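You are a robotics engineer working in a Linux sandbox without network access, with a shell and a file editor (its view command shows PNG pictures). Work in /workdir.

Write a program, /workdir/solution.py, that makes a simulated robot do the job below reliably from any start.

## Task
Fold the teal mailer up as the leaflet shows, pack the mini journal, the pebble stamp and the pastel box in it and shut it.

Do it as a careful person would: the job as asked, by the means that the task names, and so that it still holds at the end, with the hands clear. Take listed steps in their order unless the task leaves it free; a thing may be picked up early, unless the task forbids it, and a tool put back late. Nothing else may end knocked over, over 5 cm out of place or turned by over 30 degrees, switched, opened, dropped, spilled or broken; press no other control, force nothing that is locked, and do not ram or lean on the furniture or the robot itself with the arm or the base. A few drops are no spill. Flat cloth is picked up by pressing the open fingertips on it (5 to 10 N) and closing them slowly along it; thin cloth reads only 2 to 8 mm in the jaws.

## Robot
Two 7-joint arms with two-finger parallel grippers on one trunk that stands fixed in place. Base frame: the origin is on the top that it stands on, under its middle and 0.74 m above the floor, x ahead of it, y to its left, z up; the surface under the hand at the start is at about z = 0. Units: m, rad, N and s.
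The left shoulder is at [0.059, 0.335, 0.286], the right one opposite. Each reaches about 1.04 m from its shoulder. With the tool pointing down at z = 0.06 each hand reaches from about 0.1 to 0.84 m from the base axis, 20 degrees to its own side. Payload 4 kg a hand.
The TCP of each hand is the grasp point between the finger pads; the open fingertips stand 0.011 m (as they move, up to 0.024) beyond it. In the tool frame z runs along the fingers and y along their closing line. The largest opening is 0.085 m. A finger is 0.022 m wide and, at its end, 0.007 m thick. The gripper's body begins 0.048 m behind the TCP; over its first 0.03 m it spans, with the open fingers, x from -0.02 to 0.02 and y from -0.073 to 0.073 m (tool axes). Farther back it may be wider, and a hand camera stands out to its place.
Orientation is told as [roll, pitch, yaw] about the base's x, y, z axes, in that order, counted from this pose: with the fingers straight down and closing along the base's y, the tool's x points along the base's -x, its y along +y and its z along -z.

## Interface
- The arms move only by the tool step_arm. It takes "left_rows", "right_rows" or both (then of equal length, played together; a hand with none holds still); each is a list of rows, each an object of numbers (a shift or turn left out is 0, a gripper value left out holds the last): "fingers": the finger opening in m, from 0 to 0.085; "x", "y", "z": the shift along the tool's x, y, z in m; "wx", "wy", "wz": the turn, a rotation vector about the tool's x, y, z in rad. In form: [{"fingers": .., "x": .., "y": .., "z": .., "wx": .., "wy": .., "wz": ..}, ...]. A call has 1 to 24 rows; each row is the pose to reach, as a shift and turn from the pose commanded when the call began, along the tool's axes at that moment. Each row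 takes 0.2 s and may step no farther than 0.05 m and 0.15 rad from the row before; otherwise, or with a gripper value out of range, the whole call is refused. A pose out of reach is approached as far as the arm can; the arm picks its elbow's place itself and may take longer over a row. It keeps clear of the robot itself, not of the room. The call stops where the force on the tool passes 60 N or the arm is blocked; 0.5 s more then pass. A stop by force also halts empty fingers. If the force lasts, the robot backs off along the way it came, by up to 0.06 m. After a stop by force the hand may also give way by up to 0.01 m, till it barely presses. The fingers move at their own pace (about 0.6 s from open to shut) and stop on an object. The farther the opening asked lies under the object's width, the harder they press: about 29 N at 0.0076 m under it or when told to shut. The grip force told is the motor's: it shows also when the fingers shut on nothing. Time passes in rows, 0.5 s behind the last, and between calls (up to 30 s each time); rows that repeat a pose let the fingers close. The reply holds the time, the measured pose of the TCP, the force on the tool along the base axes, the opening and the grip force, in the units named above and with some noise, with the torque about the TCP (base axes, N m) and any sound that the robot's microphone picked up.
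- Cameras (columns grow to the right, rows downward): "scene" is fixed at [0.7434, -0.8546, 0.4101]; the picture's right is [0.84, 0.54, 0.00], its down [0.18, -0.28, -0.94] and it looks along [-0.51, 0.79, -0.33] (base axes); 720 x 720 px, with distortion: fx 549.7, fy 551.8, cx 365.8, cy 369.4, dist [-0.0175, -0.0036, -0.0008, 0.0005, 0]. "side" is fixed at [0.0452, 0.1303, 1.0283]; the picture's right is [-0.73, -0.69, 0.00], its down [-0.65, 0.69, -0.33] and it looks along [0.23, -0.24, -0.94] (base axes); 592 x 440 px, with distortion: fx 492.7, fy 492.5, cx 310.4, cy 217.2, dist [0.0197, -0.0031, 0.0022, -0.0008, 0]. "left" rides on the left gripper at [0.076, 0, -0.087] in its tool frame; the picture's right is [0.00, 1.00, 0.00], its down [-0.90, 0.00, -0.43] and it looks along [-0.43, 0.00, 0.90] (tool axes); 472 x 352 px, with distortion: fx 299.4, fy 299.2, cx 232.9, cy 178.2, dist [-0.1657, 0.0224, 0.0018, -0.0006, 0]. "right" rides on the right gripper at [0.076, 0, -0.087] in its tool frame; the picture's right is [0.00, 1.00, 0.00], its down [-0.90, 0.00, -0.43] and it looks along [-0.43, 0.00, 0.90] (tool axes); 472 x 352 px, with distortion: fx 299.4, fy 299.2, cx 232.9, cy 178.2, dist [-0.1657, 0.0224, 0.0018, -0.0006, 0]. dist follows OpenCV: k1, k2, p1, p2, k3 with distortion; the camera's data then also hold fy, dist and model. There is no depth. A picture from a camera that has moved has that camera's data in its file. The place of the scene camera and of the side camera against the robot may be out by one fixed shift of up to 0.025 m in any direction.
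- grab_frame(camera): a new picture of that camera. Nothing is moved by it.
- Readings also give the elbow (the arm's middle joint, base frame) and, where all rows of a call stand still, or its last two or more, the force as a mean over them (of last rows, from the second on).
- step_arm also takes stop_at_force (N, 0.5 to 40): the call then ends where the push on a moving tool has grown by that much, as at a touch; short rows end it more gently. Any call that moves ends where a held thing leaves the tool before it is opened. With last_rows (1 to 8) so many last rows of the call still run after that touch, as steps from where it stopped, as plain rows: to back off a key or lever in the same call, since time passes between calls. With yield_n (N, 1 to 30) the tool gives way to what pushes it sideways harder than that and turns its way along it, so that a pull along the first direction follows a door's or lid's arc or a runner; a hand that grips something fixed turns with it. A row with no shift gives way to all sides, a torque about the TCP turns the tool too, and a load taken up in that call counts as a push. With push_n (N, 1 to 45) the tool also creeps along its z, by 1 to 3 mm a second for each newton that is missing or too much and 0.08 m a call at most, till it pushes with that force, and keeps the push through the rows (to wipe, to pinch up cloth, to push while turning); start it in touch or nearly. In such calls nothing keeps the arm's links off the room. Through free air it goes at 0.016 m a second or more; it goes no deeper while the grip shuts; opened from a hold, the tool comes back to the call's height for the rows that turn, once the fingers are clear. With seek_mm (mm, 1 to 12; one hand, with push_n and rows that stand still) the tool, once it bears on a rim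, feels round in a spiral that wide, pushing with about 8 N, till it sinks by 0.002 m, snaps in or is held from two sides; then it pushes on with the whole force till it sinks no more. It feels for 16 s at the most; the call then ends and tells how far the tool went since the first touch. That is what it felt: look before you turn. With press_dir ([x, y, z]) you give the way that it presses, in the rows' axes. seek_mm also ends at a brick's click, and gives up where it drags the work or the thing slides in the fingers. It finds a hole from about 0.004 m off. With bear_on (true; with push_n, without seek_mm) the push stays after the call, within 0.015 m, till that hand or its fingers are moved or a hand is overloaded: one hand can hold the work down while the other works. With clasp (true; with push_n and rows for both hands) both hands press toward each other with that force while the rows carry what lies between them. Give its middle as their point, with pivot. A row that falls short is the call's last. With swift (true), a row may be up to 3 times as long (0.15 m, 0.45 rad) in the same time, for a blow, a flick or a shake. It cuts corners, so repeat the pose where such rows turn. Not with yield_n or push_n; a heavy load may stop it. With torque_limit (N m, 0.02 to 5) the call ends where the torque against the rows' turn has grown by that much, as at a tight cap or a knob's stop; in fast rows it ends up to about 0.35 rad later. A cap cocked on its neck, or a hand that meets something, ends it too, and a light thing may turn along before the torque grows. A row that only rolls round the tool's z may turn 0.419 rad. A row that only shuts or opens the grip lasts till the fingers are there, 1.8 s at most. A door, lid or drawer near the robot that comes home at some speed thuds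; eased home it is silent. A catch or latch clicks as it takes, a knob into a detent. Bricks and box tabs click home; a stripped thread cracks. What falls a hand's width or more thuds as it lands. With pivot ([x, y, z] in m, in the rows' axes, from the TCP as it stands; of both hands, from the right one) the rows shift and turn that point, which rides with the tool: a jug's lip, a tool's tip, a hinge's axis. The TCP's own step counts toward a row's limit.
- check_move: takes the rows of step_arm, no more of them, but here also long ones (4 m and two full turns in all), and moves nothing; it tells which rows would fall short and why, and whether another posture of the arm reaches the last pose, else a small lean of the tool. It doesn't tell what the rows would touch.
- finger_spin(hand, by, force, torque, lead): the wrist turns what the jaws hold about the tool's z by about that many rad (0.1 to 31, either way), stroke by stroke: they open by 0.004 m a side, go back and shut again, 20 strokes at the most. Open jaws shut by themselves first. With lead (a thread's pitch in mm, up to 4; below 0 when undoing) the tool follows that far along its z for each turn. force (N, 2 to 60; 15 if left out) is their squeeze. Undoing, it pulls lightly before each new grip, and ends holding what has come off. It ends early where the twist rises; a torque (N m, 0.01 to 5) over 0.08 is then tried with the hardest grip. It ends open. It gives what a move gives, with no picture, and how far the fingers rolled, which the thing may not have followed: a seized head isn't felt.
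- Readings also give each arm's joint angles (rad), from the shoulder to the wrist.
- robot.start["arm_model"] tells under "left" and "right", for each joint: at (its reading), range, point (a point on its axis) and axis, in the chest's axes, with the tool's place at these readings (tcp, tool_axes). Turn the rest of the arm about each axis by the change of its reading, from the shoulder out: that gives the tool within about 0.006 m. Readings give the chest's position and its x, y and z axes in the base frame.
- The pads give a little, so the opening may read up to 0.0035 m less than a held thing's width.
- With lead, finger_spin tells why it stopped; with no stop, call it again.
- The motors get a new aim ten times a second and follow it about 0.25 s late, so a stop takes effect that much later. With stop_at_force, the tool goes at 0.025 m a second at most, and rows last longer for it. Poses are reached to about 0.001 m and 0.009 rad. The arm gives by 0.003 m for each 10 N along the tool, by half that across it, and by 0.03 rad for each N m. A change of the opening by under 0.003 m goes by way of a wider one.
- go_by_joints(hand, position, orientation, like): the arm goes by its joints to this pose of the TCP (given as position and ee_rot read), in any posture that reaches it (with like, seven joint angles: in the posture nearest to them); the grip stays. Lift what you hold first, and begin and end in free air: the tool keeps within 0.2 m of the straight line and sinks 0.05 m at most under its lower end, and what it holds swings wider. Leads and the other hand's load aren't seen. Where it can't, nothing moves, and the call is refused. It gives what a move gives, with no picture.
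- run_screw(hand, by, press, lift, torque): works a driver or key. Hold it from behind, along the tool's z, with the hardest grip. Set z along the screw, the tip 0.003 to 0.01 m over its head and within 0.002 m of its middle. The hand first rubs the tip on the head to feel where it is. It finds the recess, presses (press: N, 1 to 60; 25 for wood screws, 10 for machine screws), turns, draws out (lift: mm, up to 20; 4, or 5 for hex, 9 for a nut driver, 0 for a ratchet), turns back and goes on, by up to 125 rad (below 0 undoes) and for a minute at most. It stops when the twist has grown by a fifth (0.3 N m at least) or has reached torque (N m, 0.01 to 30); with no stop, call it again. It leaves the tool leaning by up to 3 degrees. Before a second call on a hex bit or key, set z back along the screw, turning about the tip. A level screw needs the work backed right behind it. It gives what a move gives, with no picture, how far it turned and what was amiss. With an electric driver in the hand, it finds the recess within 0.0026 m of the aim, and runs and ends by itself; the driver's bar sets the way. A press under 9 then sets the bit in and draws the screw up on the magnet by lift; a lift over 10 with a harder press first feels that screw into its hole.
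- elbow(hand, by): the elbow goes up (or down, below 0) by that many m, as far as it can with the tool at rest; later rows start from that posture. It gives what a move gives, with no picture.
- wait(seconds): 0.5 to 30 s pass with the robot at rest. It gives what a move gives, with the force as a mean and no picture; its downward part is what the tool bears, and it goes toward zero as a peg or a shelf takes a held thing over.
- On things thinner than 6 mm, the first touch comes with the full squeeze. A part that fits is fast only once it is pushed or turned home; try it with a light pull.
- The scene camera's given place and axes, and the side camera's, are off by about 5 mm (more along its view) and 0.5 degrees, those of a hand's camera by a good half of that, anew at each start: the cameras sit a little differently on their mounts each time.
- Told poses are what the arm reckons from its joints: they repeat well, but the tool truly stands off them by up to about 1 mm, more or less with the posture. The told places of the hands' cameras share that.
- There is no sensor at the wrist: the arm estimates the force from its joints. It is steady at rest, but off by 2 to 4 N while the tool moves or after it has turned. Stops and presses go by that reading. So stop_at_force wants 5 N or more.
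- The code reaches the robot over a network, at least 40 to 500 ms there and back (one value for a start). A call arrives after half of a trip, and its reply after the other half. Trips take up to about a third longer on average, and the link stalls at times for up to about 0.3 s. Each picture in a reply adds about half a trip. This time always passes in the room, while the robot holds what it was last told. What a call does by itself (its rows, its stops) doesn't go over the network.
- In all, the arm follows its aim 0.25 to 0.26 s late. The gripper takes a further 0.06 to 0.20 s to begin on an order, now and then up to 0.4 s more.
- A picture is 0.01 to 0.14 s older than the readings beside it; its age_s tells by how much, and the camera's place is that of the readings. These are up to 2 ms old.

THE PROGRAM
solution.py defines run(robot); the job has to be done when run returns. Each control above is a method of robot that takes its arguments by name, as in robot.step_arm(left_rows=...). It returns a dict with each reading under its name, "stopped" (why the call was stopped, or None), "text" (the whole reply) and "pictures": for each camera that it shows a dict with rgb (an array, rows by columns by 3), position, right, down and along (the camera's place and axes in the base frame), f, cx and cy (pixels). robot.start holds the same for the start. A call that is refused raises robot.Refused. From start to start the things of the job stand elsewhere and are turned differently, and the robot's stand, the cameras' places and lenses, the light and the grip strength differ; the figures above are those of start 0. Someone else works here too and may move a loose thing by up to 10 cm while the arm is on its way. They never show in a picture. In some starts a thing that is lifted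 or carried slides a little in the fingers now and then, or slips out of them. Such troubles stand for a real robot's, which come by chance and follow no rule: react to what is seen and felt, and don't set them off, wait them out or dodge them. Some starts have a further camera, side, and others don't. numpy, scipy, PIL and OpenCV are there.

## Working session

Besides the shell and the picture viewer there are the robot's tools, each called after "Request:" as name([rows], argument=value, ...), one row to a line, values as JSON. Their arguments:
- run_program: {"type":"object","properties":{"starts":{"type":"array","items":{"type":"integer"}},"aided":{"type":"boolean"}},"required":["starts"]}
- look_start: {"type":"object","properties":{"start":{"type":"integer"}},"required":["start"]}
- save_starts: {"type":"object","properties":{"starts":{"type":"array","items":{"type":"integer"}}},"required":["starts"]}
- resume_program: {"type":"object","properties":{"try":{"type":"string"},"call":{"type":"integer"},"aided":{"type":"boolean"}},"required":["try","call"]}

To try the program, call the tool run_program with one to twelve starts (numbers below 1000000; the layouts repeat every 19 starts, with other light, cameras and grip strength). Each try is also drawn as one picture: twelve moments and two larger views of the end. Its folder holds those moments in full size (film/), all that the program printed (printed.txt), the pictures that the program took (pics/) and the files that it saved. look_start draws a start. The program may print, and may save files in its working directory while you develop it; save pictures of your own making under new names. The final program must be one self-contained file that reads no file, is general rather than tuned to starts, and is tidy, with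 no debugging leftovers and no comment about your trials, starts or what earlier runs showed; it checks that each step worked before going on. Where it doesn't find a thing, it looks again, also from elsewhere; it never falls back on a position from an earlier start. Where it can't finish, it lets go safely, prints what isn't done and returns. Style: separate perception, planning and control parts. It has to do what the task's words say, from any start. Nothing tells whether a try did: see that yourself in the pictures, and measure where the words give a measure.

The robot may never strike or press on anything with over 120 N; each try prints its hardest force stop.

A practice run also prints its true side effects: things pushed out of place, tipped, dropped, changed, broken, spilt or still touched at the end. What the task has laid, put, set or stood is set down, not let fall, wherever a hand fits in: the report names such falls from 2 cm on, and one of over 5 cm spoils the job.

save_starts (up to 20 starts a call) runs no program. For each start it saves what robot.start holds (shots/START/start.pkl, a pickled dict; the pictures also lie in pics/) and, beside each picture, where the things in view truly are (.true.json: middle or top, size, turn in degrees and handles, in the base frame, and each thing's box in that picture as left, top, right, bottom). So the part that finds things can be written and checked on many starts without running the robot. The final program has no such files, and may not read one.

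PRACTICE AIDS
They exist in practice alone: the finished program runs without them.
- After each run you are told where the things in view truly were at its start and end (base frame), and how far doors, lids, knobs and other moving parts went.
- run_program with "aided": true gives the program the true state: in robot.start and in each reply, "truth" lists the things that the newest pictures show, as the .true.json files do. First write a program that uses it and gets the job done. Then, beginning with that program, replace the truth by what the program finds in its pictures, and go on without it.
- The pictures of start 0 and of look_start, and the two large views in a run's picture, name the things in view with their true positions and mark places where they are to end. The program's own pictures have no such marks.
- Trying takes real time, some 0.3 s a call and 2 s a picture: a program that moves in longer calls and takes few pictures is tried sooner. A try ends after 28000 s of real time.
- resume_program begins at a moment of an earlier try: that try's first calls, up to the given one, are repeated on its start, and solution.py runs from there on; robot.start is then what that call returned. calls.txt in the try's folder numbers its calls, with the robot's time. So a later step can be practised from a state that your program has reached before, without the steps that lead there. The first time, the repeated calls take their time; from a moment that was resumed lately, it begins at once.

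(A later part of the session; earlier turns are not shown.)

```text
start 655: the program ran to its end; ended at 1054 s after 485 calls; force stops 1, the hardest at 60 N; side effects: none; picture: runs/033_start655/film.png
truly, at the start (base frame, m): teal mailer middle [0.238, 0.247, 0.002], turned 109.0 degrees; mini journal middle [0.28, 0.578, 0.015], turned -160.0 degrees; teal mailer inside top [0.234, 0.246, 0.003], turned 109.0 degrees; pebble stamp middle [0.249, 0.679, 0.016], turned -169.0 degrees; pastel box middle [0.227, 0.775, 0.015], turned -161.0 degrees; teal mailer left inner wall middle [0.304, 0.059, 0.002], turned to 0.0 degrees (shut 90.0, open 0.0); teal mailer left wall top middle [0.292, 0.092, 0.002], turned to 0.0 degrees (shut 90.0, open 0.0); teal mailer left outer wall middle [0.281, 0.125, 0.002], turned to -0.0 degrees (shut 90.0, open 0.0); teal mailer left front ear middle [0.359, 0.163, 0.002], turned to -0.0 degrees (shut 90.0, open 0.0); teal mailer left back ear middle [0.196, 0.106, 0.002], turned to 0.0 degrees (shut 90.0, open 0.0); narrow walnut board middle [0.254, 0.67, 0.003], turned -164.0 degrees; teal mailer front wall middle [0.321, 0.276, 0.002], turned to 0.0 degrees (shut 90.0, open 0.0); teal mailer left lid wing middle [0.109, 0.086, 0.002], turned to 0.0 degrees (shut 90.0, open 0.0); teal mailer right inner wall middle [0.172, 0.435, 0.002], turned to 0.0 degrees (shut 90.0, open 0.0); teal mailer back wall middle [0.155, 0.218, 0.002], turned to -0.0 degrees (shut 90.0, open 0.0); teal mailer right wall top middle [0.184, 0.403, 0.002], turned to 0.0 degrees (shut 90.0, open 0.0)
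truly, at the end (base frame, m): teal mailer middle [0.306, 0.144, 0.002], turned 70.0 degrees; mini journal middle [0.28, 0.578, 0.015], turned -160.0 degrees; teal mailer inside top [0.302, 0.145, 0.003], turned 70.0 degrees; pebble stamp middle [0.249, 0.679, 0.016], turned -169.0 degrees; pastel box middle [0.227, 0.775, 0.015], turned -161.0 degrees; teal mailer tuck flap middle [0.24, 0.168, 0.166], turned to -46.1 degrees (shut 90.0, open 0.0); teal mailer right lid wing middle [0.256, 0.277, 0.095], turned to -25.8 degrees (shut 90.0, open 0.0); teal mailer right front ear middle [0.368, 0.222, 0.032], turned to 91.3 degrees (shut 90.0, open 0.0); teal mailer right back ear middle [0.277, 0.278, 0.03], turned to 29.6 degrees (shut 90.0, open 0.0); teal mailer right inner wall middle [0.374, 0.331, 0.002], turned to -0.0 degrees (shut 90.0, open 0.0); teal mailer lid middle [0.228, 0.172, 0.09], turned to 77.1 degrees (shut 90.0, open 0.0); teal mailer right wall top middle [0.362, 0.299, 0.002], turned to 1.0 degrees (shut 90.0, open 0.0); teal mailer right outer wall middle [0.35, 0.266, 0.002], turned to 0.0 degrees (shut 90.0, open 0.0); teal mailer front wall middle [0.359, 0.124, 0.033], turned to 89.2 degrees (shut 90.0, open 0.0); teal mailer back wall middle [0.229, 0.172, 0.021], turned to 38.1 degrees (shut 90.0, open 0.0); teal mailer left lid wing middle [0.182, 0.074, 0.095], turned to -25.8 degrees (shut 90.0, open 0.0)
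truly, parts that move: teal mailer left inner wall turns from 90 (shut) to 0 (open) degrees: 0 at the start, -0.1 to 0 on the way, -0.1 at the end; teal mailer left wall top turns from 90 (shut) to 0 (open) degrees: 0 at the start, -0.1 to 0.1 on the way, 0 at the end; teal mailer left outer wall turns from 90 (shut) to 0 (open) degrees: -0 at the start, -0 to 0.8 on the way, 0.1 at the end; teal mailer left front ear turns from 90 (shut) to 0 (open) degrees: -0 at the start, -69.1 to -0 on the way, -36.3 at the end; teal mailer left back ear turns from 90 (shut) to 0 (open) degrees: 0 at the start, 0 to 0.3 on the way, 0.2 at the end; teal mailer front wall turns from 90 (shut) to 0 (open) degrees: 0 at the start, 0 to 159.8 on the way, 89.2 at the end; teal mailer left lid wing turns from 90 (shut) to 0 (open) degrees: 0 at the start, -55.8 to 0.9 on the way, -25.8 at the end; teal mailer right inner wall turns from 90 (shut) to 0 (open) degrees: 0 at the start, -0.1 to 0 on the way, -0 at the end

start 675: the program ran to its end; ended at 1488 s after 872 calls; force stops 0; side effects: none; picture: runs/033_start675/film.png
truly, at the start (base frame, m): teal mailer middle [0.246, -0.412, 0.002], turned -56.0 degrees; mini journal middle [0.622, -0.499, 0.015], turned 8.0 degrees; teal mailer inside top [0.25, -0.41, 0.003], turned -56.0 degrees; pebble stamp middle [0.631, -0.605, 0.016], turned -1.0 degrees; pastel box middle [0.634, -0.703, 0.015], turned 7.0 degrees; leaflet middle [0.648, -0.155, 0.133], turned -61.0 degrees; teal mailer right inner wall middle [0.358, -0.577, 0.002], turned to 0.0 degrees (shut 90.0, open 0.0); teal mailer right wall top middle [0.339, -0.549, 0.002], turned to 0.0 degrees (shut 90.0, open 0.0); teal mailer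 right outer wall middle [0.319, -0.52, 0.002], turned to -0.0 degrees (shut 90.0, open 0.0); teal mailer right back ear middle [0.385, -0.463, 0.002], turned to 0.0 degrees (shut 90.0, open 0.0); narrow walnut board middle [0.629, -0.595, 0.003], turned 4.0 degrees; teal mailer right front ear middle [0.242, -0.56, 0.002], turned to -0.0 degrees (shut 90.0, open 0.0); teal mailer right lid wing middle [0.453, -0.405, 0.002], turned to 0.0 degrees (shut 90.0, open 0.0); teal mailer tuck flap middle [0.459, -0.267, 0.002], turned to -0.0 degrees (shut 90.0, open 0.0); teal mailer back wall middle [0.319, -0.363, 0.002], turned to -0.0 degrees (shut 90.0, open 0.0); teal mailer left lid wing middle [0.328, -0.223, 0.002], turned to 0.0 degrees (shut 90.0, open 0.0)
truly, at the end (base frame, m): teal mailer middle [0.405, -0.221, 0.002], turned 128.0 degrees; teal mailer left wall top middle [0.463, -0.296, 0.064], turned to 93.8 degrees (shut 90.0, open 0.0); teal mailer lid middle [0.404, -0.222, 0.062], turned to 92.1 degrees (shut 90.0, open 0.0); teal mailer left lid wing middle [0.456, -0.29, 0.039], turned to 92.5 degrees (shut 90.0, open 0.0); teal mailer left inner wall middle [0.461, -0.293, 0.033], turned to 85.6 degrees (shut 90.0, open 0.0); teal mailer left outer wall middle [0.465, -0.299, 0.033], turned to 89.6 degrees (shut 90.0, open 0.0); teal mailer back wall middle [0.36, -0.256, 0.033], turned to 90.3 degrees (shut 90.0, open 0.0); teal mailer right wall top middle [0.346, -0.146, 0.064], turned to 93.0 degrees (shut 90.0, open 0.0); teal mailer tuck flap middle [0.447, -0.188, 0.032], turned to 87.4 degrees (shut 90.0, open 0.0); teal mailer front wall middle [0.449, -0.186, 0.033], turned to 89.4 degrees (shut 90.0, open 0.0); teal mailer right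 lid wing middle [0.35, -0.154, 0.039], turned to 90.7 degrees (shut 90.0, open 0.0); teal mailer right inner wall middle [0.348, -0.149, 0.033], turned to 86.3 degrees (shut 90.0, open 0.0); teal mailer right outer wall middle [0.344, -0.143, 0.033], turned to 89.6 degrees (shut 90.0, open 0.0); leaflet middle [0.648, -0.155, 0.133], turned -61.0 degrees
truly, parts that move: teal mailer right inner wall turns from 90 (shut) to 0 (open) degrees: 0 at the start, -0.3 to 101 on the way, 86.3 at the end; teal mailer right wall top turns from 90 (shut) to 0 (open) degrees: 0 at the start, -2.1 to 98.9 on the way, 93 at the end; teal mailer right outer wall turns from 90 (shut) to 0 (open) degrees: -0 at the start, -0.2 to 90.5 on the way, 89.6 at the end; teal mailer right back ear turns from 90 (shut) to 0 (open) degrees: 0 at the start, -76.7 to 155 on the way, 89.5 at the end; teal mailer right front ear turns from 90 (shut) to 0 (open) degrees: -0 at the start, -58.1 to 156.3 on the way, 89.5 at the end; teal mailer right lid wing turns from 90 (shut) to 0 (open) degrees: 0 at the start, 0 to 153.3 on the way, 90.7 at the end; teal mailer tuck flap turns from 90 (shut) to 0 (open) degrees: -0 at the start, -10.1 to 104.7 on the way, 87.4 at the end; teal mailer back wall turns from 90 (shut) to 0 (open) degrees: -0 at the start, -0.1 to 160.6 on the way, 90.3 at the end

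start 696: the program ran to its end; ended at 1933 s after 886 calls; force stops 0; side effects: none; picture: runs/033_start696/film.png
truly, at the start (base frame, m): teal mailer middle [0.383, 0.375, 0.002], turned 61.0 degrees; mini journal middle [0.372, 0.629, 0.015], turned -116.0 degrees; teal mailer inside top [0.38, 0.377, 0.003], turned 61.0 degrees; pebble stamp middle [0.279, 0.68, 0.016], turned -125.0 degrees; pastel box middle [0.197, 0.733, 0.015], turned -117.0 degrees; narrow walnut board middle [0.289, 0.677, 0.003], turned -120.0 degrees; teal mailer right lid wing middle [0.283, 0.556, 0.002], turned to 0.0 degrees (shut 90.0, open 0.0); teal mailer left inner wall middle [0.287, 0.201, 0.002], turned to 0.0 degrees (shut 90.0, open 0.0); teal mailer left front ear middle [0.401, 0.229, 0.002], turned to -0.0 degrees (shut 90.0, open 0.0); teal mailer left wall top middle [0.304, 0.231, 0.002], turned to 0.0 degrees (shut 90.0, open 0.0); teal mailer tuck flap middle [0.158, 0.499, 0.002], turned to -0.0 degrees (shut 90.0, open 0.0); teal mailer left outer wall middle [0.32, 0.261, 0.002], turned to -0.0 degrees (shut 90.0, open 0.0); teal mailer right back ear middle [0.365, 0.522, 0.002], turned to 0.0 degrees (shut 90.0, open 0.0); teal mailer lid middle [0.23, 0.459, 0.002], turned to -0.0 degrees (shut 90.0, open 0.0)
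truly, at the end (base frame, m): teal mailer middle [0.373, 0.259, 0.002], turned 98.0 degrees; teal mailer right wall top middle [0.361, 0.353, 0.064], turned to 91.9 degrees (shut 90.0, open 0.0); teal mailer lid middle [0.373, 0.259, 0.062], turned to 91.2 degrees (shut 90.0, open 0.0); teal mailer right lid wing middle [0.361, 0.343, 0.039], turned to 94.2 degrees (shut 90.0, open 0.0); teal mailer right inner wall middle [0.361, 0.349, 0.033], turned to 87.5 degrees (shut 90.0, open 0.0); teal mailer right outer wall middle [0.36, 0.356, 0.033], turned to 89.6 degrees (shut 90.0, open 0.0); teal mailer front wall middle [0.43, 0.266, 0.033], turned to 88.7 degrees (shut 90.0, open 0.0); teal mailer tuck flap middle [0.427, 0.266, 0.032], turned to 88.4 degrees (shut 90.0, open 0.0); teal mailer left wall top middle [0.386, 0.164, 0.064], turned to 92.5 degrees (shut 90.0, open 0.0); teal mailer back wall middle [0.318, 0.251, 0.033], turned to 91.2 degrees (shut 90.0, open 0.0); teal mailer left lid wing middle [0.384, 0.174, 0.039], turned to 93.4 degrees (shut 90.0, open 0.0); teal mailer left outer wall middle [0.386, 0.161, 0.033], turned to 89.6 degrees (shut 90.0, open 0.0); yellow t-shirt middle [0.226, -0.58, 0.035], its own corners (two of the hem, then the upper outer ends) [[0.307, -0.585, 0.002], [0.231, -0.603, 0.001], [0.209, -0.482, 0.001], [0.287, -0.653, 0.003]], the middle of its top edge [0.134, -0.527, 0.002], 17% lying open
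truly, parts that move: teal mailer right lid wing turns from 90 (shut) to 0 (open) degrees: 0 at the start, 0 to 158.4 on the way, 94.2 at the end; teal mailer left inner wall turns from 90 (shut) to 0 (open) degrees: 0 at the start, -0.2 to 106 on the way, 86.8 at the end; teal mailer left front ear turns from 90 (shut) to 0 (open) degrees: -0 at the start, -66.8 to 153.7 on the way, 89.5 at the end; teal mailer left wall top turns from 90 (shut) to 0 (open) degrees: 0 at the start, -0.3 to 94 on the way, 92.5 at the end; teal mailer tuck flap turns from 90 (shut) to 0 (open) degrees: -0 at the start, -9.9 to 102.1 on the way, 88.4 at the end; teal mailer left outer wall turns from 90 (shut) to 0 (open) degrees: -0 at the start, -0.2 to 90.5 on the way, 89.6 at the end; teal mailer right back ear turns from 90 (shut) to 0 (open) degrees: 0 at the start, -76.8 to 154.5 on the way, 89.5 at the end; teal mailer lid turns from 90 (shut) to 0 (open) degrees: -0 at the start, -70.3 to 91.2 on the way, 91.2 at the end

start 716: the program ran to its end; ended at 803 s after 349 calls; force stops 5, the hardest at 70 N; side effects: none; picture: runs/033_start716/film.png
truly, at the start (base frame, m): teal mailer middle [0.272, -0.194, 0.002], turned 63.0 degrees; mini journal middle [0.021, 0.157, 0.015], turned 108.0 degrees; teal mailer inside top [0.269, -0.192, 0.003], turned 63.0 degrees; pebble stamp middle [0.124, 0.185, 0.016], turned 99.0 degrees; pastel box middle [0.22, 0.206, 0.015], turned 107.0 degrees; teal mailer front wall middle [0.351, -0.233, 0.002], turned to 0.0 degrees (shut 90.0, open 0.0); teal mailer right front ear middle [0.404, -0.126, 0.002], turned to -0.0 degrees (shut 90.0, open 0.0); teal mailer left front ear middle [0.295, -0.34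, 0.002], turned to -0.0 degrees (shut 90.0, open 0.0); teal mailer right outer wall middle [0.331, -0.078, 0.002], turned to -0.0 degrees (shut 90.0, open 0.0); teal mailer right wall top middle [0.347, -0.047, 0.002], turned to 0.0 degrees (shut 90.0, open 0.0); teal mailer left outer wall middle [0.214, -0.31, 0.002], turned to -0.0 degrees (shut 90.0, open 0.0); teal mailer right inner wall middle [0.362, -0.016, 0.002], turned to 0.0 degrees (shut 90.0, open 0.0); teal mailer left wall top middle [0.198, -0.341, 0.002], turned to 0.0 degrees (shut 90.0, open 0.0); teal mailer back wall middle [0.194, -0.154, 0.002], turned to -0.0 degrees (shut 90.0, open 0.0); teal mailer left inner wall middle [0.182, -0.371, 0.002], turned to 0.0 degrees (shut 90.0, open 0.0); teal mailer right back ear middle [0.249, -0.048, 0.002], turned to 0.0 degrees (shut 90.0, open 0.0)
truly, at the end (base frame, m): teal mailer middle [0.279, -0.193, 0.002], turned 66.0 degrees; mini journal middle [0.021, 0.157, 0.015], turned 108.0 degrees; teal mailer inside top [0.275, -0.191, 0.003], turned 66.0 degrees; pebble stamp middle [0.124, 0.185, 0.016], turned 99.0 degrees; pastel box middle [0.22, 0.206, 0.015], turned 107.0 degrees; teal mailer tuck flap middle [0.201, -0.158, 0.18], turned to -51.1 degrees (shut 90.0, open 0.0); teal mailer left front ear middle [0.297, -0.333, 0.026], turned to -0.0 degrees (shut 90.0, open 0.0); teal mailer front wall middle [0.347, -0.224, 0.027], turned to 53.1 degrees (shut 90.0, open 0.0); teal mailer left lid wing middle [0.159, -0.259, 0.104], turned to 0.3 degrees (shut 90.0, open 0.0); teal mailer lid middle [0.204, -0.159, 0.104], turned to 52.9 degrees (shut 90.0, open 0.0); teal mailer right front ear middle [0.396, -0.114, 0.026], turned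 to 0.0 degrees (shut 90.0, open 0.0); teal mailer left outer wall middle [0.225, -0.311, 0.002], turned to 0.3 degrees (shut 90.0, open 0.0); teal mailer right lid wing middle [0.25, -0.059, 0.104], turned to 0.5 degrees (shut 90.0, open 0.0); teal mailer left wall top middle [0.211, -0.343, 0.002], turned to -0.0 degrees (shut 90.0, open 0.0); teal mailer left inner wall middle [0.197, -0.374, 0.002], turned to -0.0 degrees (shut 90.0, open 0.0); teal mailer left back ear middle [0.161, -0.271, 0.025], turned to 0.1 degrees (shut 90.0, open 0.0)
truly, parts that move: teal mailer front wall turns from 90 (shut) to 0 (open) degrees: 0 at the start, 0 to 53.5 on the way, 53.1 at the end; teal mailer right front ear turns from 90 (shut) to 0 (open) degrees: -0 at the start, -0 to -0 on the way, 0 at the end; teal mailer left front ear turns from 90 (shut) to 0 (open) degrees: -0 at the start, -0 to -0 on the way, -0 at the end; teal mailer right outer wall turns from 90 (shut) to 0 (open) degrees: -0 at the start, -0 to 0.2 on the way, 0 at the end; teal mailer right wall top turns from 90 (shut) to 0 (open) degrees: 0 at the start, 0 to 0 on the way, -0 at the end; teal mailer left outer wall turns from 90 (shut) to 0 (open) degrees: -0 at the start, -0 to 0.6 on the way, 0.3 at the end; teal mailer right inner wall turns from 90 (shut) to 0 (open) degrees: 0 at the start, 0 to 0 on the way, -0 at the end; teal mailer left wall top turns from 90 (shut) to 0 (open) degrees: 0 at the start, 0 to 0 on the way, -0 at the end

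start 738: the program ran to its end; ended at 725 s after 334 calls; force stops 5, the hardest at 69 N; side effects: none; picture: runs/033_start738/film.png
truly, at the start (base frame, m): teal mailer middle [0.269, -0.389, 0.002], turned -31.0 degrees; mini journal middle [0.65, -0.439, 0.015], turned -7.0 degrees; teal mailer inside top [0.271, -0.386, 0.003], turned -31.0 degrees; pebble stamp middle [0.632, -0.543, 0.016], turned -16.0 degrees; pastel box middle [0.61, -0.639, 0.015], turned -8.0 degrees; leaflet middle [0.663, -0.104, 0.133], turned -39.0 degrees; teal mailer right inner wall middle [0.44, -0.491, 0.002], turned to 0.0 degrees (shut 90.0, open 0.0); teal mailer right wall top middle [0.411, -0.473, 0.002], turned to 0.0 degrees (shut 90.0, open 0.0); teal mailer right outer wall middle [0.381, -0.456, 0.002], turned to -0.0 degrees (shut 90.0, open 0.0); teal mailer right front ear middle [0.328, -0.525, 0.002], turned to -0.0 degrees (shut 90.0, open 0.0); teal mailer right back ear middle [0.417, -0.376, 0.002], turned to 0.0 degrees (shut 90.0, open 0.0); teal mailer front wall middle [0.224, -0.464, 0.002], turned to 0.0 degrees (shut 90.0, open 0.0); teal mailer tuck flap middle [0.401, -0.168, 0.002], turned to -0.0 degrees (shut 90.0, open 0.0); narrow walnut board middle [0.632, -0.533, 0.003], turned -11.0 degrees; teal mailer back wall middle [0.315, -0.313, 0.002], turned to -0.0 degrees (shut 90.0, open 0.0); teal mailer right lid wing middle [0.454, -0.295, 0.002], turned to 0.0 degrees (shut 90.0, open 0.0)
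truly, at the end (base frame, m): teal mailer middle [0.277, -0.402, 0.002], turned -17.0 degrees; mini journal middle [0.65, -0.439, 0.015], turned -7.0 degrees; teal mailer inside top [0.278, -0.399, 0.003], turned -17.0 degrees; pebble stamp middle [0.632, -0.543, 0.016], turned -16.0 degrees; pastel box middle [0.61, -0.639, 0.015], turned -8.0 degrees; teal mailer tuck flap middle [0.299, -0.327, 0.179], turned to -50.5 degrees (shut 90.0, open 0.0); teal mailer right lid wing middle [0.405, -0.358, 0.103], turned to 0.1 degrees (shut 90.0, open 0.0); teal mailer lid middle [0.299, -0.326, 0.103], turned to 56.4 degrees (shut 90.0, open 0.0); teal mailer right back ear middle [0.413, -0.364, 0.025], turned to 0.1 degrees (shut 90.0, open 0.0); teal mailer left lid wing middle [0.194, -0.295, 0.103], turned to 0.9 degrees (shut 90.0, open 0.0); teal mailer back wall middle [0.299, -0.329, 0.026], turned to 51.1 degrees (shut 90.0, open 0.0); teal mailer right outer wall middle [0.401, -0.44, 0.002], turned to 0.1 degrees (shut 90.0, open 0.0); teal mailer right wall top middle [0.435, -0.45, 0.002], turned to -0.1 degrees (shut 90.0, open 0.0); teal mailer right front ear middle [0.37, -0.51, 0.025], turned to 0.0 degrees (shut 90.0, open 0.0); teal mailer right inner wall middle [0.468, -0.459, 0.002], turned to -0.1 degrees (shut 90.0, open 0.0); teal mailer front wall middle [0.255, -0.476, 0.025], turned to 49.6 degrees (shut 90.0, open 0.0)
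truly, parts that move: teal mailer right inner wall turns from 90 (shut) to 0 (open) degrees: 0 at the start, -0.1 to 0 on the way, -0.1 at the end; teal mailer right wall top turns from 90 (shut) to 0 (open) degrees: 0 at the start, -0.1 to 0 on the way, -0.1 at the end; teal mailer right outer wall turns from 90 (shut) to 0 (open) degrees: -0 at the start, -0 to 0.9 on the way, 0.1 at the end; teal mailer right front ear turns from 90 (shut) to 0 (open) degrees: -0 at the start, -0 to -0 on the way, 0 at the end; teal mailer right back ear turns from 90 (shut) to 0 (open) degrees: 0 at the start, 0 to 0.1 on the way, 0.1 at the end; teal mailer front wall turns from 90 (shut) to 0 (open) degrees: 0 at the start, 0 to 50.5 on the way, 49.6 at the end; teal mailer tuck flap turns from 90 (shut) to 0 (open) degrees: -0 at the start, -105 to 47.5 on the way, -50.5 at the end; teal mailer back wall turns from 90 (shut) to 0 (open) degrees: -0 at the start, -0.1 to 94.5 on the way, 51.1 at the end

start 759: the program ran to its end; ended at 1840 s after 934 calls; force stops 0; side effects: none; picture: runs/033_start759/film.png
truly, at the start (base frame, m): teal mailer middle [0.254, -0.146, 0.002], turned 119.0 degrees; mini journal middle [0.113, 0.161, 0.015], turned 76.0 degrees; teal mailer inside top [0.25, -0.148, 0.003], turned 119.0 degrees; pebble stamp middle [0.214, 0.13, 0.016], turned 67.0 degrees; pastel box middle [0.306, 0.096, 0.015], turned 75.0 degrees; teal mailer left front ear middle [0.388, -0.209, 0.002], turned to -0.0 degrees (shut 90.0, open 0.0); teal mailer left outer wall middle [0.317, -0.26, 0.002], turned to -0.0 degrees (shut 90.0, open 0.0); teal mailer front wall middle [0.331, -0.104, 0.002], turned to 0.0 degrees (shut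 90.0, open 0.0); teal mailer left wall top middle [0.334, -0.291, 0.002], turned to 0.0 degrees (shut 90.0, open 0.0); teal mailer left inner wall middle [0.351, -0.32, 0.002], turned to 0.0 degrees (shut 90.0, open 0.0); teal mailer left back ear middle [0.236, -0.293, 0.002], turned to 0.0 degrees (shut 90.0, open 0.0); narrow walnut board middle [0.204, 0.131, 0.003], turned 72.0 degrees; teal mailer right front ear middle [0.271, 0.001, 0.002], turned to -0.0 degrees (shut 90.0, open 0.0); teal mailer back wall middle [0.177, -0.189, 0.002], turned to -0.0 degrees (shut 90.0, open 0.0); teal mailer right outer wall middle [0.191, -0.033, 0.002], turned to -0.0 degrees (shut 90.0, open 0.0); teal mailer left lid wing middle [0.155, -0.328, 0.002], turned to 0.0 degrees (shut 90.0, open 0.0)
truly, at the end (base frame, m): teal mailer middle [0.313, -0.09, 0.002], turned -88.0 degrees; teal mailer right wall top middle [0.317, -0.185, 0.064], turned to 93.3 degrees (shut 90.0, open 0.0); teal mailer right lid wing middle [0.318, -0.176, 0.039], turned to 91.9 degrees (shut 90.0, open 0.0); teal mailer right outer wall middle [0.317, -0.189, 0.033], turned to 89.6 degrees (shut 90.0, open 0.0); teal mailer right inner wall middle [0.317, -0.182, 0.033], turned to 86.0 degrees (shut 90.0, open 0.0); teal mailer lid middle [0.314, -0.09, 0.062], turned to 91.7 degrees (shut 90.0, open 0.0); teal mailer back wall middle [0.369, -0.088, 0.033], turned to 90.7 degrees (shut 90.0, open 0.0); teal mailer tuck flap middle [0.259, -0.092, 0.032], turned to 87.8 degrees (shut 90.0, open 0.0); teal mailer front wall middle [0.256, -0.093, 0.033], turned to 89.8 degrees (shut 90.0, open 0.0); teal mailer left wall top middle [0.309, 0.005, 0.065], turned to 90.6 degrees (shut 90.0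, open 0.0)
truly, parts that move: teal mailer left front ear turns from 90 (shut) to 0 (open) degrees: -0 at the start, -69 to 155 on the way, 89.5 at the end; teal mailer left outer wall turns from 90 (shut) to 0 (open) degrees: -0 at the start, -13.7 to 90.5 on the way, 89.6 at the end; teal mailer front wall turns from 90 (shut) to 0 (open) degrees: 0 at the start, 0 to 159.7 on the way, 89.8 at the end; teal mailer left wall top turns from 90 (shut) to 0 (open) degrees: 0 at the start, -2.4 to 97.6 on the way, 90.6 at the end; teal mailer left inner wall turns from 90 (shut) to 0 (open) degrees: 0 at the start, 0 to 110 on the way, 88.8 at the end; teal mailer left back ear turns from 90 (shut) to 0 (open) degrees: 0 at the start, -77.2 to 151.7 on the way, 89.5 at the end; teal mailer right front ear turns from 90 (shut) to 0 (open) degrees: -0 at the start, -69 to 154.2 on the way, 89.5 at the end; teal mailer back wall turns from 90 (shut) to 0 (open) degrees: -0 at the start, -0.1 to 160.7 on the way, 90.7 at the end
```

```bash
cd /workdir; cat dev/lg2.py; for s in 533 553 573 593 614 634 655 675 696 716 738 759; do echo "== $s"; grep -v '^$' runs/033_start$s/printed.txt | cut -c1-150 | head -14; done
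```

```text
"""compact log: python3 dev/lg2.py runs/021_start36 ..."""
import sys,re
for d in sys.argv[1:]:
    print('==',d); out=[]
    for l in open(d+'/log.txt'):
        l=re.sub(' +',' ',l.strip()).replace('[ ','[')
        l=l.replace('; the commanded pose is now the measured one','').replace(' (the readings are from after the stop)','').replace('the force on the tool passed its limit at','FORCE')
        l=re.sub(r'stopped in row \d+ \(\w+ hand\): the force on the tool changed.*tool got','TOUCH',l).replace('give [0 0 0] ','')
        if l.startswith('##'):
            m=re.match(r'## (.*) call (\d+) t(\d+)',l); out.append('\n#'+m[1].replace('the ','')+' c'+m[2]); continue
        if l.startswith('calibrate'): out.append(l.split('{')[0]); continue
        if l.startswith('margin'):
            _,m,h=l.split(); out.append('m%s%s'%(m,h[0])); continue
        if l.startswith('fit'):
            m=re.match(r'fit( BAD)? ([\d.]+) (?:\[(.*?)\] )?d([\d.]+)(.*)',l); e=[float(x) for x in (m[3] or '0 0 0').split()]; mis,_,news=m[5].partition('|')
            big=[x for x in mis.split() if ':' in x and abs(eval(x.split(':')[1].replace('/','-(')+')'))>18]
            if m[1] or float(m[2])>.07 or max(map(abs,e[:2]))>2 or abs(e[2])>1 or big: out.append('<%s%s %s %s>'%(m[1] or '',m[2],m[3] or '',' '.join(big)))
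            if news.strip(): out.append(news.strip())
            continue
        if l.startswith('VERDICT'):
            p=l.split(); out.append('V%s%s'%(p[1][0],p[2])); continue
        if l.startswith('find'):
            out.append(re.sub(r" \['.*'\]",'',l).replace('find ','f:').replace('mini ','').replace(' box','').replace('pebble ','')); continue
        if l.startswith('min ') or l.startswith('pas ') or l.startswith('peb '):
            l='; '.join(x.strip().replace(' tilt0','').replace(' yaw0','') for x in l.split(';') if ' z6 ' not in x or abs(int(x.split()[2]))<100)
        out.append(l.replace(' give ',''))
    print(' '.join(out))
== 533
== 553
== 573
== 593
== 614
== 634
== 655
== 675
== 696
== 716
== 738
== 759
```

```bash
cd /workdir && for s in 533 553 573 593 614 634 655 675 696 716 738 759; do echo "== $s"; python3 dev/lg2.py runs/033_start$s | grep -i "crease the back" | cut -c1-330 | head -2; done; cat dev/rec.py
```

```text
== 533
== 553
== 573
#crease back wall c164 m29r H34/15 P20/12 -18 <0.09 -0.8 -1.5 0.1 lbe:-25/0 llw:-2/-28 back:72/34 lid:8/96 tuck:17/-46> llw=-28 back=34 lid=96 tuck=-46 BOX 322 132 -13.8 L L <0.05 -0.9 -0.1 0.2 llw:4/-28 lid:49/96 rlw:-5/-28 tuck:64/-46> rlw=-28 <0.04 -0.7 -0.4 0.2 llw:2/-28 lid:63/96 rlw:2/-28 tuck:45/-46> VF37 Attempt 1 failed
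#crease back wall c209 m29r <0.08 -0.7 0. 0.1 llw:-0/-28 back:69/34 lid:11/96 tuck:68/-46> H37/15 <0.11 -1.6 2.4 0.2 llw:-0/-28 back:76/34 lid:4/96 tuck:45/-46> P38/21 -2 <0.10 -0.4 -0.5 0.3 lbe:-24/0 llw:-1/-42 back:69/34 lid:14/101 tuck:17/-48> llw=-42 lid=101 L L <0.06 -0.9 0.5 0.4 llw:-0/-42 lid:44/101 rlw:-3/-42 tuck:87/-48
== 593
== 614
== 634
== 655
== 675
== 696
== 716
== 738
== 759

# ---- dev only: record, compare with the truth
class Rec:
    f = None; k = 0; tag = 'survey'; batch = 0
    @classmethod
    def new(c, tag):
        if c.f: c.f.close()
        c.tag = tag; c.f = open('rec%02d.pkl' % c.k, 'wb'); c.k += 1
def perr(a, b): d = a - b; return np.r_[(frame_of(b)[1].T @ (d * [1, 1, 0]))[:2] * 1000, np.degrees(wrap(d[2]))].round(1)
class Rig(Rig):
    def __init__(s, robot):
        super().__init__(Counter(robot)); s.T = Truth(s); s.aided = bool(robot.start.get('truth')); Rec.new('survey'); pickle.dump({k: s.robot.start[k] for k in ('arm_model', 'chest position')}, Rec.f)
    said = ''
    def note(s, reply):
        for l in reply['text'].split('\n'):
            if 'heard' in l: print('   ', l[:60])
            else: s.said += l + '\n'
        return super().note(reply)
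    def picture(s, camera):
        r = s.robot.grab_frame(camera=camera); s.T.take(r); p = r['pictures'][camera]; w = s.job.world
        pickle.dump(dict(tag=Rec.tag, batch=Rec.batch, call=s.robot.n, camera=camera, pic={k: v for k, v in p.items() if k != 'rgb'}, jpg=cv2.imencode('.jpg', np.ascontiguousarray(p['rgb']), [cv2.IMWRITE_JPEG_QUALITY, 88, cv2.IMWRITE_JPEG_SAMPLING_FACTOR, cv2.IMWRITE_JPEG_SAMPLING_FACTOR_444])[1],
            q={h: s.joints(h) for h in HANDS}, w={h: s.opening(h) for h in HANDS}, place=s.T.place, folds=dict(s.T.folds), fresh=set(s.T.fresh), loaded=s.loaded, expected=dict(w.expected), belief=w.mailer and (w.mailer.place, w.mailer.folds), mount=s.job.eyes.mounts[camera].copy(), things={k: v for k, v in s.T.things.items() if not k.startswith('teal')}), Rec.f); Rec.f.flush()
        return p
    def play(s, hand, keys):
        part = []; out = False
        for i, k in enumerate(keys):
            part.append(replace(k, mark=None))
            if k.mark in MARKS or k.push or i == len(keys) - 1:
                s.said = ''
                try: out = super().play(hand, part)
                finally:
                    ex = extra(s.said.replace('time:', '\ntime:')); part = []; s.said = ''
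                    if k.mark in MARKS or ex or k.push or k.feel:
                        R = frame_of(s.job.world.mailer.place)[1] if s.job.world.mailer else np.eye(3); g = (R.T @ s.give(hand) * 1000).round().astype(int)
                        if k.push: print('   %s%.0f/%d' % ('P' if k.dwell else 'H', norm(s.force(hand)), g[2]), *(['-%.0f' % (norm(k.tcp - s.aim[hand].tcp) * 1000)] if k.dwell else []), *ex)
                        else: print('   .%s' % (k.mark or ''), 'give', g, 'w%.0f' % (s.opening(hand) * 1000), *(['z%.0f' % (s.pose(hand)[0][2] * 1000)] if k.feel else []), *ex)
                if out: break
        return out
MARKS = ('in', 'lift', 'shut')
class Hands(Hands):
    def release(s):
        if s.rig.aided: JOB.eyes.look(s.rig.loaded); print('    ', JOB.items())
        super().release()
class Eyes(Eyes):
    def look(s, *c): Rec.batch += 1; s.rig.T.fresh = set() if not c else s.rig.T.fresh; return super().look(*c)
    def look_at(s, *a): v = super().look_at(*a); Rec.tag != 'survey' and print('   L' if v else '   NOVIEW'); return v
    def compare(s, tag):
        T = s.rig.T; m = s.world.mailer
        if not s.rig.aided:
            moved = norm((m.place - T.oldp) * [1, 1, .1]) > .005; T.oldp = m.place if moved else T.oldp
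            return print('  ', tag, 'd%.1f' % (m.doubt * 1000), '|', 'BOX %.0f %.0f %.1f' % (*m.place[:2] * 1000, np.degrees(m.place[2])) if moved else '')
        print('  ', tag, perr(m.place, T.place), 'd%.1f' % (m.doubt * 1000), *['%s:%.0f/%.0f' % (short(k), m.folds[k], v) for k, v in T.folds.items() if k in T.fresh and abs(m.folds.get(k, 0) - v) > 10], '|', T.news())
    def refit(s, views, folds, changed=()):
        ok = super().refit(views, folds, changed); c = s.world.mailer.coverage(views); s.compare('fit%s %.2f' % ('' if ok else ' BAD', c[1] / (c[0] + 1e-9))); return ok
    def calibrate(s, views):
        ok = super().calibrate(views); print('calibrate', ok, len(views), s.rig.aided and perr(s.world.mailer.place, s.rig.T.place), {k[:2]: (v * 1000).round(1) for k, v in s.mounts.items()}); return ok
    def shows_fold(s, step):
        ok = super().shows_fold(step); c, a = next(iter(step.leaves.items())); T = s.rig.T
        print('   VERDICT', ok, '%.0f' % s.world.mailer.folds[c], 'true', T.folds.get(c))
        if c in T.fresh and ok != (T.folds.get(c, 0) >= a - step.shortfall): print('   MISMATCH')
        return ok
_find_thing = find_thing
def find_thing(thing, views, *a):
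    p = _find_thing(thing, views, *a); x = JOB.rig.T.things.get(thing.name if thing is not BOARD else 'narrow walnut board'); e = p
    if x and p is not None: e = perr(p, np.array([*x['centre'][:2], np.radians(x['yaw'])])); e[2] = (e[2] + 90) % 180 - 90
    print('   find', thing.name, [v.camera for v in views], '%.2f' % find_thing.score, e); return p
class Job(Job):
    def __init__(s, robot):
        global JOB
        JOB = s; robot = Counter(robot); robot.start['pictures'] = robot.start['pictures'] if 'scene' in robot.start['pictures'] else {'scene': 0}; super().__init__(robot); s.rig.job = s
    def head(s, tag): Rec.new(tag); print('## %s  call %d t%.0f real %.0f' % (tag, s.rig.robot.n, s.rig.reading['time'], time.time() - T0))
    def items(s):
        T = s.rig.T; out = []
        for t in CONTENTS:
            x = T.things.get(t.name)
            if x: e = perr(np.array([*x['centre'][:2], np.radians(x['yaw'])]), T.place); out.append('%s %.0f %.0f z%.0f yaw%.0f tilt%s' % (t.name[:3], e[0], e[1], x['foot_top_z'][0] * 1000, e[2] % 180 - 90, x.get('tilt')))
        return '; '.join(out)
    def fold(s, steps):
        s.head(steps[0].name); super().fold(steps)
    def rate(s, step):
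        m = super().rate(step); print('   margin %.0f' % (m[0] * 1000), m[2] and m[2].hand)
        if step.in_line and m[1]: print('   lever%.0f' % (abs(m[1].keys[-1].tcp[1] - m[2].keys[0].tcp[1]) * 1000))
        return m
    def slide_for(s, steps):
        p = s.world.mailer.place; print('   SLIDE from', p); super().slide_for(steps); print('   SLID to', s.world.mailer.place, 't%.0f' % s.rig.reading['time'])
    def pack(s, thing, side):
        s.head('pack ' + thing.name)
        try: super().pack(thing, side)
        finally: print('    ', s.items())
_run = run
def run(robot):
    try: _run(robot); JOB.head('end'); JOB.eyes.look('scene'); JOB.rig.aided and print(JOB.rig.T.news(), JOB.items())
    except Exception: print(traceback.format_exc()[-900:])
```

```bash
cd /workdir && for s in 533 553 573 593 614 634 655 675 696 716 738 759; do echo "== $s"; python3 dev/lg2.py runs/033_start$s | grep -E "^#(raise|crease) back" | sed 's/<[^>]*>//g' | cut -c1-260 | head -3; done
```

```text
== 533
#raise back wall c137 m-30l SLIDE from [0.143 -0.133 -0.108] BOX -25 -246 44.2 SLID to [-0.024 -0.248 0.769] t420 m8r H36/18 back=45 tuck=20 BOX -26 -249 43.7 VT45 
#crease back wall c182 m10r H36/18  P5/0 -61 stopped in row 24 (left hand): FORCE 60 N H35/16 Attempt 1 failed: stopped in row 24 (left hand): FORCE 60 N 
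#crease back wall c206 back=50 lid=-2 tuck=12 BOX -12 -242 36.0 L L lbe=-3 llw=-10 VF49 m1r SLIDE from [-0.012 -0.244 0.631] SLID to [-0.012 -0.244 0.631] t552 m1r H35/17  P34/9 -9 front=38 back=89 lid=-34 rbe=-39 tuck=8 BOX -23 -246 23.9 VT86 
== 553
#raise back wall c137 m28r H36/21 tuck=19 back=45 BOX 308 -348 165.5 VT47 
#crease back wall c161 m28r H35/24 BOX 309 -350 165.8 P36/12 -3 tuck=16 back=92 lid=-34 lbe=-44 VT91 
== 573
#raise back wall c141 m27r H37/14 back=44 tuck=21 BOX 319 133 -13.4 VT43 
#crease back wall c164 m29r H34/15 P20/12 -18  llw=-28 back=34 lid=96 tuck=-46 BOX 322 132 -13.8 L L  rlw=-28  VF37 Attempt 1 failed: couldn't crease the back wall 
#crease back wall c209 m29r  H37/15  P38/21 -2  llw=-42 lid=101 L L  rlw=-42  VF38 Attempt 2 failed: couldn't crease the back wall 
== 593
#raise back wall c246 m29l H35/11 tuck=21 back=46 VT46 
#crease back wall c270 m6l SLIDE from [0.298 -0.268 -1.902] back=43 BOX 301 -195 -157.6 SLID to [0.301 -0.195 -2.755] t572 m25r H35/17 P40/13 -2 tuck=17 lid=-34 back=92 lbe=-44 VT91 
== 614
#raise back wall c154 m29l H36/13 tuck=18 back=47 VT49 
#crease back wall c177 m25l H36/12 P28/16 -0 tuck=16 lid=-34 back=91 rbe=-43 VT91 
== 634
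#raise back wall c126 m-53r SLIDE from [0.257 -0.435 -2.043] BOX 300 -383 -129.0 SLID to [0.3 -0.382 -2.254] t308 m29l H36/12 tuck=20 back=45 VT47 
#crease back wall c163 m13l H35/10 P9/0 -77 stopped in row 2 (left hand): FORCE 68 N H36/9 Attempt 1 failed: stopped in row 2 (left hand): FORCE 68 N 
#crease back wall c185  tuck=-47 lid=52 back=51 BOX 300 -386 -126.9 L L   VF54 m16l  H36/11  P8/0 -77 stopped in row 2 (left hand): FORCE 67 N H33/9 Attempt 2 failed: stopped in row 2 (left hand): FORCE 67 N 
== 655
#raise back wall c189 m27r H37/12 back=45 tuck=20 BOX 320 138 -11.8 VT45 
#crease back wall c212 m29r H34/11 P24/14 -18  llw=-26 back=42 lid=96 tuck=-46 BOX 311 140 -16.7 VT103 MISMATCH 
== 675
#raise back wall c137 m30r H37/21 tuck=20 back=48 BOX 306 -311 178.5 VT49 
#crease back wall c162 m21r H35/21 P38/13 -2 tuck=17 back=92 lbe=-44 lid=-34 VT91 
== 696
#raise back wall c137 m29l H36/26 BOX 391 383 -26.4  tuck=19 back=47 VT48 
#crease back wall c164 m-63r SLIDE from [0.388 0.386 -0.454]  back=43 BOX 389 214 6.7 SLID to [0.388 0.216 0.119] t469 m30r H37/15 P32/18 -0 tuck=-5 lid=-30 back=92 lbe=-44 VT92 
== 716
#raise back wall c128 m24l H36/8 back=47 tuck=19 VT48 
#crease back wall c154 m30l H37/12 P12/0 -80 stopped in row 24 (left hand): FORCE 67 N H35/9 Attempt 1 failed: stopped in row 24 (left hand): FORCE 67 N 
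#crease back wall c178  back=51 lid=46 tuck=-46 L L  VF52 m30l  H34/10  P10/0 -79 stopped in row 24 (left hand): FORCE 67 N H35/9 Attempt 2 failed: stopped in row 24 (left hand): FORCE 67 N 
== 738
#raise back wall c124 m27l H36/12 tuck=18 back=46 VT47 
#crease back wall c149 m14l H38/14 P12/0 -76 stopped in row 2 (left hand): FORCE 69 N H36/11 Attempt 1 failed: stopped in row 2 (left hand): FORCE 69 N 
#crease back wall c172 tuck=-46 back=51 lid=53 BOX 275 -394 -116.4 L L   VF54 m20l  H44/16  P9/0 -77 stopped in row 24 (left hand): FORCE 61 N H36/12 Attempt 2 failed: stopped in row 24 (left hand): FORCE 61 N 
== 759
#raise back wall c155 m29r H35/16 back=47 tuck=19 BOX 271 -165 88.7 VT48 
#crease back wall c179 m29r H36/16 P37/14 -1 lbe=-44 back=92 lid=-34 tuck=17 VT90 
```

```bash
cd /workdir && grep -A12 "^def crease_back_wall" tmp/src_v3/d_strokes.py; cat src/f_rig.py; cat dev/mkres.py
```

```text
def crease_back_wall(along, sway, tilt):
    """Push the lid upright from behind and overbend the back wall; the holding hand bends the lid back."""
    edge = Edge(-X, HALF_DEPTH, along, sway, 1)
    return ([edge.at(190, 110), edge.at(185, 14), edge.at(110, 14, tilt / 2), edge.at(45, 28, tilt), edge.at(23, 45, tilt)]
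            + edge.overbend(2, tilt) + [edge.at(23, 40, tilt), edge.at(63, 20, tilt), edge.at(175, 20), edge.at(200, 100)])


def fold_ear(end, side):
    """Sweep an ear inwards from far out, since overbending its wall has splayed it.

    At a back ear the hand also has to lean clear of the lid's wing.
    """
    wide, sway = (25, 0) if end > 0 else (42, 7)
# ======================================================================
# Control: the robot's calls
# ======================================================================

ROW_TIME = 0.2
ROW_TURN = 0.14
ROWS_PER_CALL = 24
OPENING_STEP = 0.0034
TOUCH = 7.0
LEAST_SOFTNESS = 0.00022


def rows_between(start, goal):
    turn = turn_between(start.tool, goal.tool)
    count = int(np.ceil(max(norm(goal.tcp - start.tcp) / goal.pace, norm(turn) / ROW_TURN,
                            abs(goal.opening - start.opening) / 0.03, 0.5)))
    return [Key(start.tcp + (goal.tcp - start.tcp) * t, start.tool @ rotation(turn * t),
                start.opening + (goal.opening - start.opening) * t) for t in np.arange(1, count + 1) / count]


class Rig:
    """Turns keys into calls and keeps the newest readings."""

    def __init__(self, robot):
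        self.robot, self.reading, self.heard = robot, robot.start, ""
        self.loaded = None
        chest = np.array(robot.start["chest position"])
        self.arms = {hand: Arm(robot.start["arm_model"][hand], chest) for hand in HANDS}
        self.aim = {hand: Key(*self.pose(hand), self.opening(hand)) for hand in HANDS}

    def pose(self, hand):
        turn = Rotation.from_euler("xyz", self.reading[f"{hand}_ee_rot"]).as_matrix()
        return np.array(self.reading[f"{hand}_position"]), turn @ TOOL_AT_REST

    def joints(self, hand):
        return np.array(self.reading[f"{hand}_joint angles"])

    def opening(self, hand):
        return self.reading[f"{hand}_gripper_width"]

    def force(self, hand):
        return np.array(self.reading[f"{hand}_force"])

    def give(self, hand):
        """How far a hand has been pushed off its aim."""
        return self.pose(hand)[0] - self.aim[hand].tcp

    def picture(self, camera):
        return self.robot.grab_frame(camera=camera)["pictures"][camera]

    def note(self, reply):
        self.reading = reply
        self.heard += reply["text"]
        return reply

    def take_aim_from_reading(self, hand):
        self.aim[hand] = Key(*self.pose(hand), self.aim[hand].opening)

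    def play(self, hand, keys):
        """Go through keys in straight lines. Returns whether a touch ended the move early."""
        rows = []
        for goal in keys:
            if goal.push or goal.feel:
                self.send(hand, rows)
                rows = []
            leg = rows_between(rows[-1] if rows else self.aim[hand], goal)
            if goal.push:
                self.press(hand, goal)
            elif goal.feel:
                if self.send(hand, leg, stop_at_force=TOUCH):
                    return True
            elif goal.dwell > 1.5:
                self.send(hand, rows + leg)
                self.wait(goal.dwell - 1)
                rows = []
            else:
                rows += leg + leg[-1:] * round(goal.dwell / ROW_TIME)
        return self.send(hand, rows)

    def press(self, hand, goal):
        """Go toward a key as far as it takes to press with its force, and follow the card as it yields."""
        for pause in np.array([0.2, 0.8]) * goal.dwell:
            for _ in range(5):
                force, way = norm(self.force(hand)), goal.tcp - self.aim[hand].tcp
                softness = norm(self.give(hand)) / force if force > 2 * TOUCH else LEAST_SOFTNESS
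                advance = min((goal.push - force) * softness, norm(way), 0.012)
                if advance < 0.7 * MM:
                    break
                self.shift(hand, advance * unit(way), pace=4 * MM)
            if pause:
                self.wait(pause)

    def wait(self, seconds):
        self.note(self.robot.wait(seconds=float(seconds)))

    def send(self, hand, rows, **feeling):
        while rows:
            start, batch = self.aim[hand], rows[:ROWS_PER_CALL]
            reply = self.note(self.robot.step_arm(**{f"{hand}_rows": [self.row(start, k) for k in batch]}, **feeling))
            self.aim[hand], done = batch[-1], len(batch)
            if reply["stopped"] or "out of reach" in reply["text"]:
                number = re.search(r"row (\d+)", reply["stopped"] or reply["text"])
                done = min(int(number[1]), done) if number else done
                self.aim[hand] = Key(*self.pose(hand), batch[done - 1].opening)
                if norm(self.force(other(hand))) < 2 * TOUCH:
                    self.take_aim_from_reading(other(hand))
                if "left the tool" not in (reply["stopped"] or ""):
                    if reply["stopped"] and feeling:
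                        return True
                elif self.loaded != hand:
                    return self.play(hand, [replace(k, pace=0.045, dwell=0) for k in rows[done - 1:]])
                raise Setback(reply["stopped"] or f"out of the {hand} hand's reach")
            rows = rows[done:]
        return False

    @staticmethod
    def row(start, goal):
        change = np.r_[start.tool.T @ (goal.tcp - start.tcp), turn_between(start.tool, goal.tool)]
        fingers = min(round(goal.opening / OPENING_STEP) * OPENING_STEP, WIDE_OPEN * MM)
        return dict(zip(("x", "y", "z", "wx", "wy", "wz"), change.tolist()), fingers=fingers)

    def open(self, hand, opening):
        if abs(self.aim[hand].opening - opening) > MM:
            self.play(hand, [Key(self.aim[hand].tcp, self.aim[hand].tool, opening, dwell=0.4)])

    def shift(self, hand, by, **more):
        aim = self.aim[hand]
        self.play(hand, [Key(aim.tcp + by, aim.tool, aim.opening, **more)])

    def swing(self, hand, goal):
        """A straight move of the joints, in pieces short enough to keep the robot on that line."""
        start = self.joints(hand)
        for joints in np.linspace(start, goal, 2 + int(norm((goal - start) * JOINT_WEIGHTS)))[1:]:
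            tcp, tool = self.arms[hand].forward(joints)[:2]
            orientation = Rotation.from_matrix(tool @ TOOL_AT_REST).as_euler("xyz")
            try:
                self.note(self.robot.go_by_joints(hand=hand, position=tcp.tolist(), orientation=orientation.tolist(),
                                                  like=joints.tolist()))
            except self.robot.Refused:
                if norm(joints - self.joints(hand)) < 0.5:
                    self.play(hand, [Key(tcp, tool, self.aim[hand].opening)])
                else:
                    self.swing(hand, (joints + self.joints(hand)) / 2)
                    self.swing(hand, joints)
            self.take_aim_from_reading(hand)
            if self.reading["stopped"]:
                raise Setback(f"the {hand} hand: {self.reading['stopped']}")


"""build a solution.py that resumes a recorded run: python3 dev/mkres.py 022_start121 CALL NSTEPS [extra.py ...]"""
import sys,base64,zlib,os
exec(open('/workdir/dev/rp.py').read())
name,call,nsteps=sys.argv[1],int(sys.argv[2]),int(sys.argv[3]); R=Run(name)
heads=[re.match(r'## (.*?)\s+call (\d+)',l).groups() for l in open(R.d+'/log.txt') if l.startswith('##')]
k=[int(c) for _,c in heads].index(call)+1
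cache='/workdir/tmp/room_%s.pkl'%name
if os.path.exists(cache): room=pickle.load(open(cache,'rb'))
else:
    S=[r for b in R.batches(0) for r in b]; first=R.batches(1)[0]; mounts={r['camera']:r['mount'] for r in S+first}
    views=[R.view(r,mounts[r['camera']]) for r in S]; m=Mailer(*first[0]['belief'],0.0005)
    fixed=[v for v in views if v.camera not in HANDS]; nf=len({v.camera for v in fixed}); around=[v for v in views if v.camera in HANDS][-4:]
    rm=Room(views,m,find_board(around[:2]+fixed[-nf:],m.middle(),0.65)); room=dict(rm.__dict__); del room['distances']; room['mounts']=mounts; pickle.dump(room,open(cache,'wb'))
r=next(b for j in range(k,len(R.files)) for b in R.batches(j))[0]
def plain(x): return {k:plain(v) for k,v in x.items()} if isinstance(x,dict) else np.asarray(x).tolist() if x is not None else None
done=[]
for h,_ in heads[:k-1]:
    if h not in done and h!=heads[k-1][0]: done.append(h)
state=dict(room=plain(room),place=plain(r['belief'][0]),folds=plain(r['belief'][1]),expected=plain(r['expected']),done=done,nsteps=nsteps,start=records(R.files[0])[0])
blob=base64.b64encode(zlib.compress(pickle.dumps(state))).decode()
src=''.join(open(f).read() for f in sorted(glob.glob('/workdir/src/[a-z]_*.py'))+['/workdir/dev/dbg.py','/workdir/dev/rec.py'])
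src+='\nimport base64,zlib\nSTATE=pickle.loads(zlib.decompress(base64.b64decode(%r)))\n'%blob+open('/workdir/dev/res.py').read()+''.join(open(f).read() for f in sys.argv[4:])
open('/workdir/solution.py','w').write(src); compile(src,'s','exec'); print('resume at',heads[k-1],'done',len(done))
```

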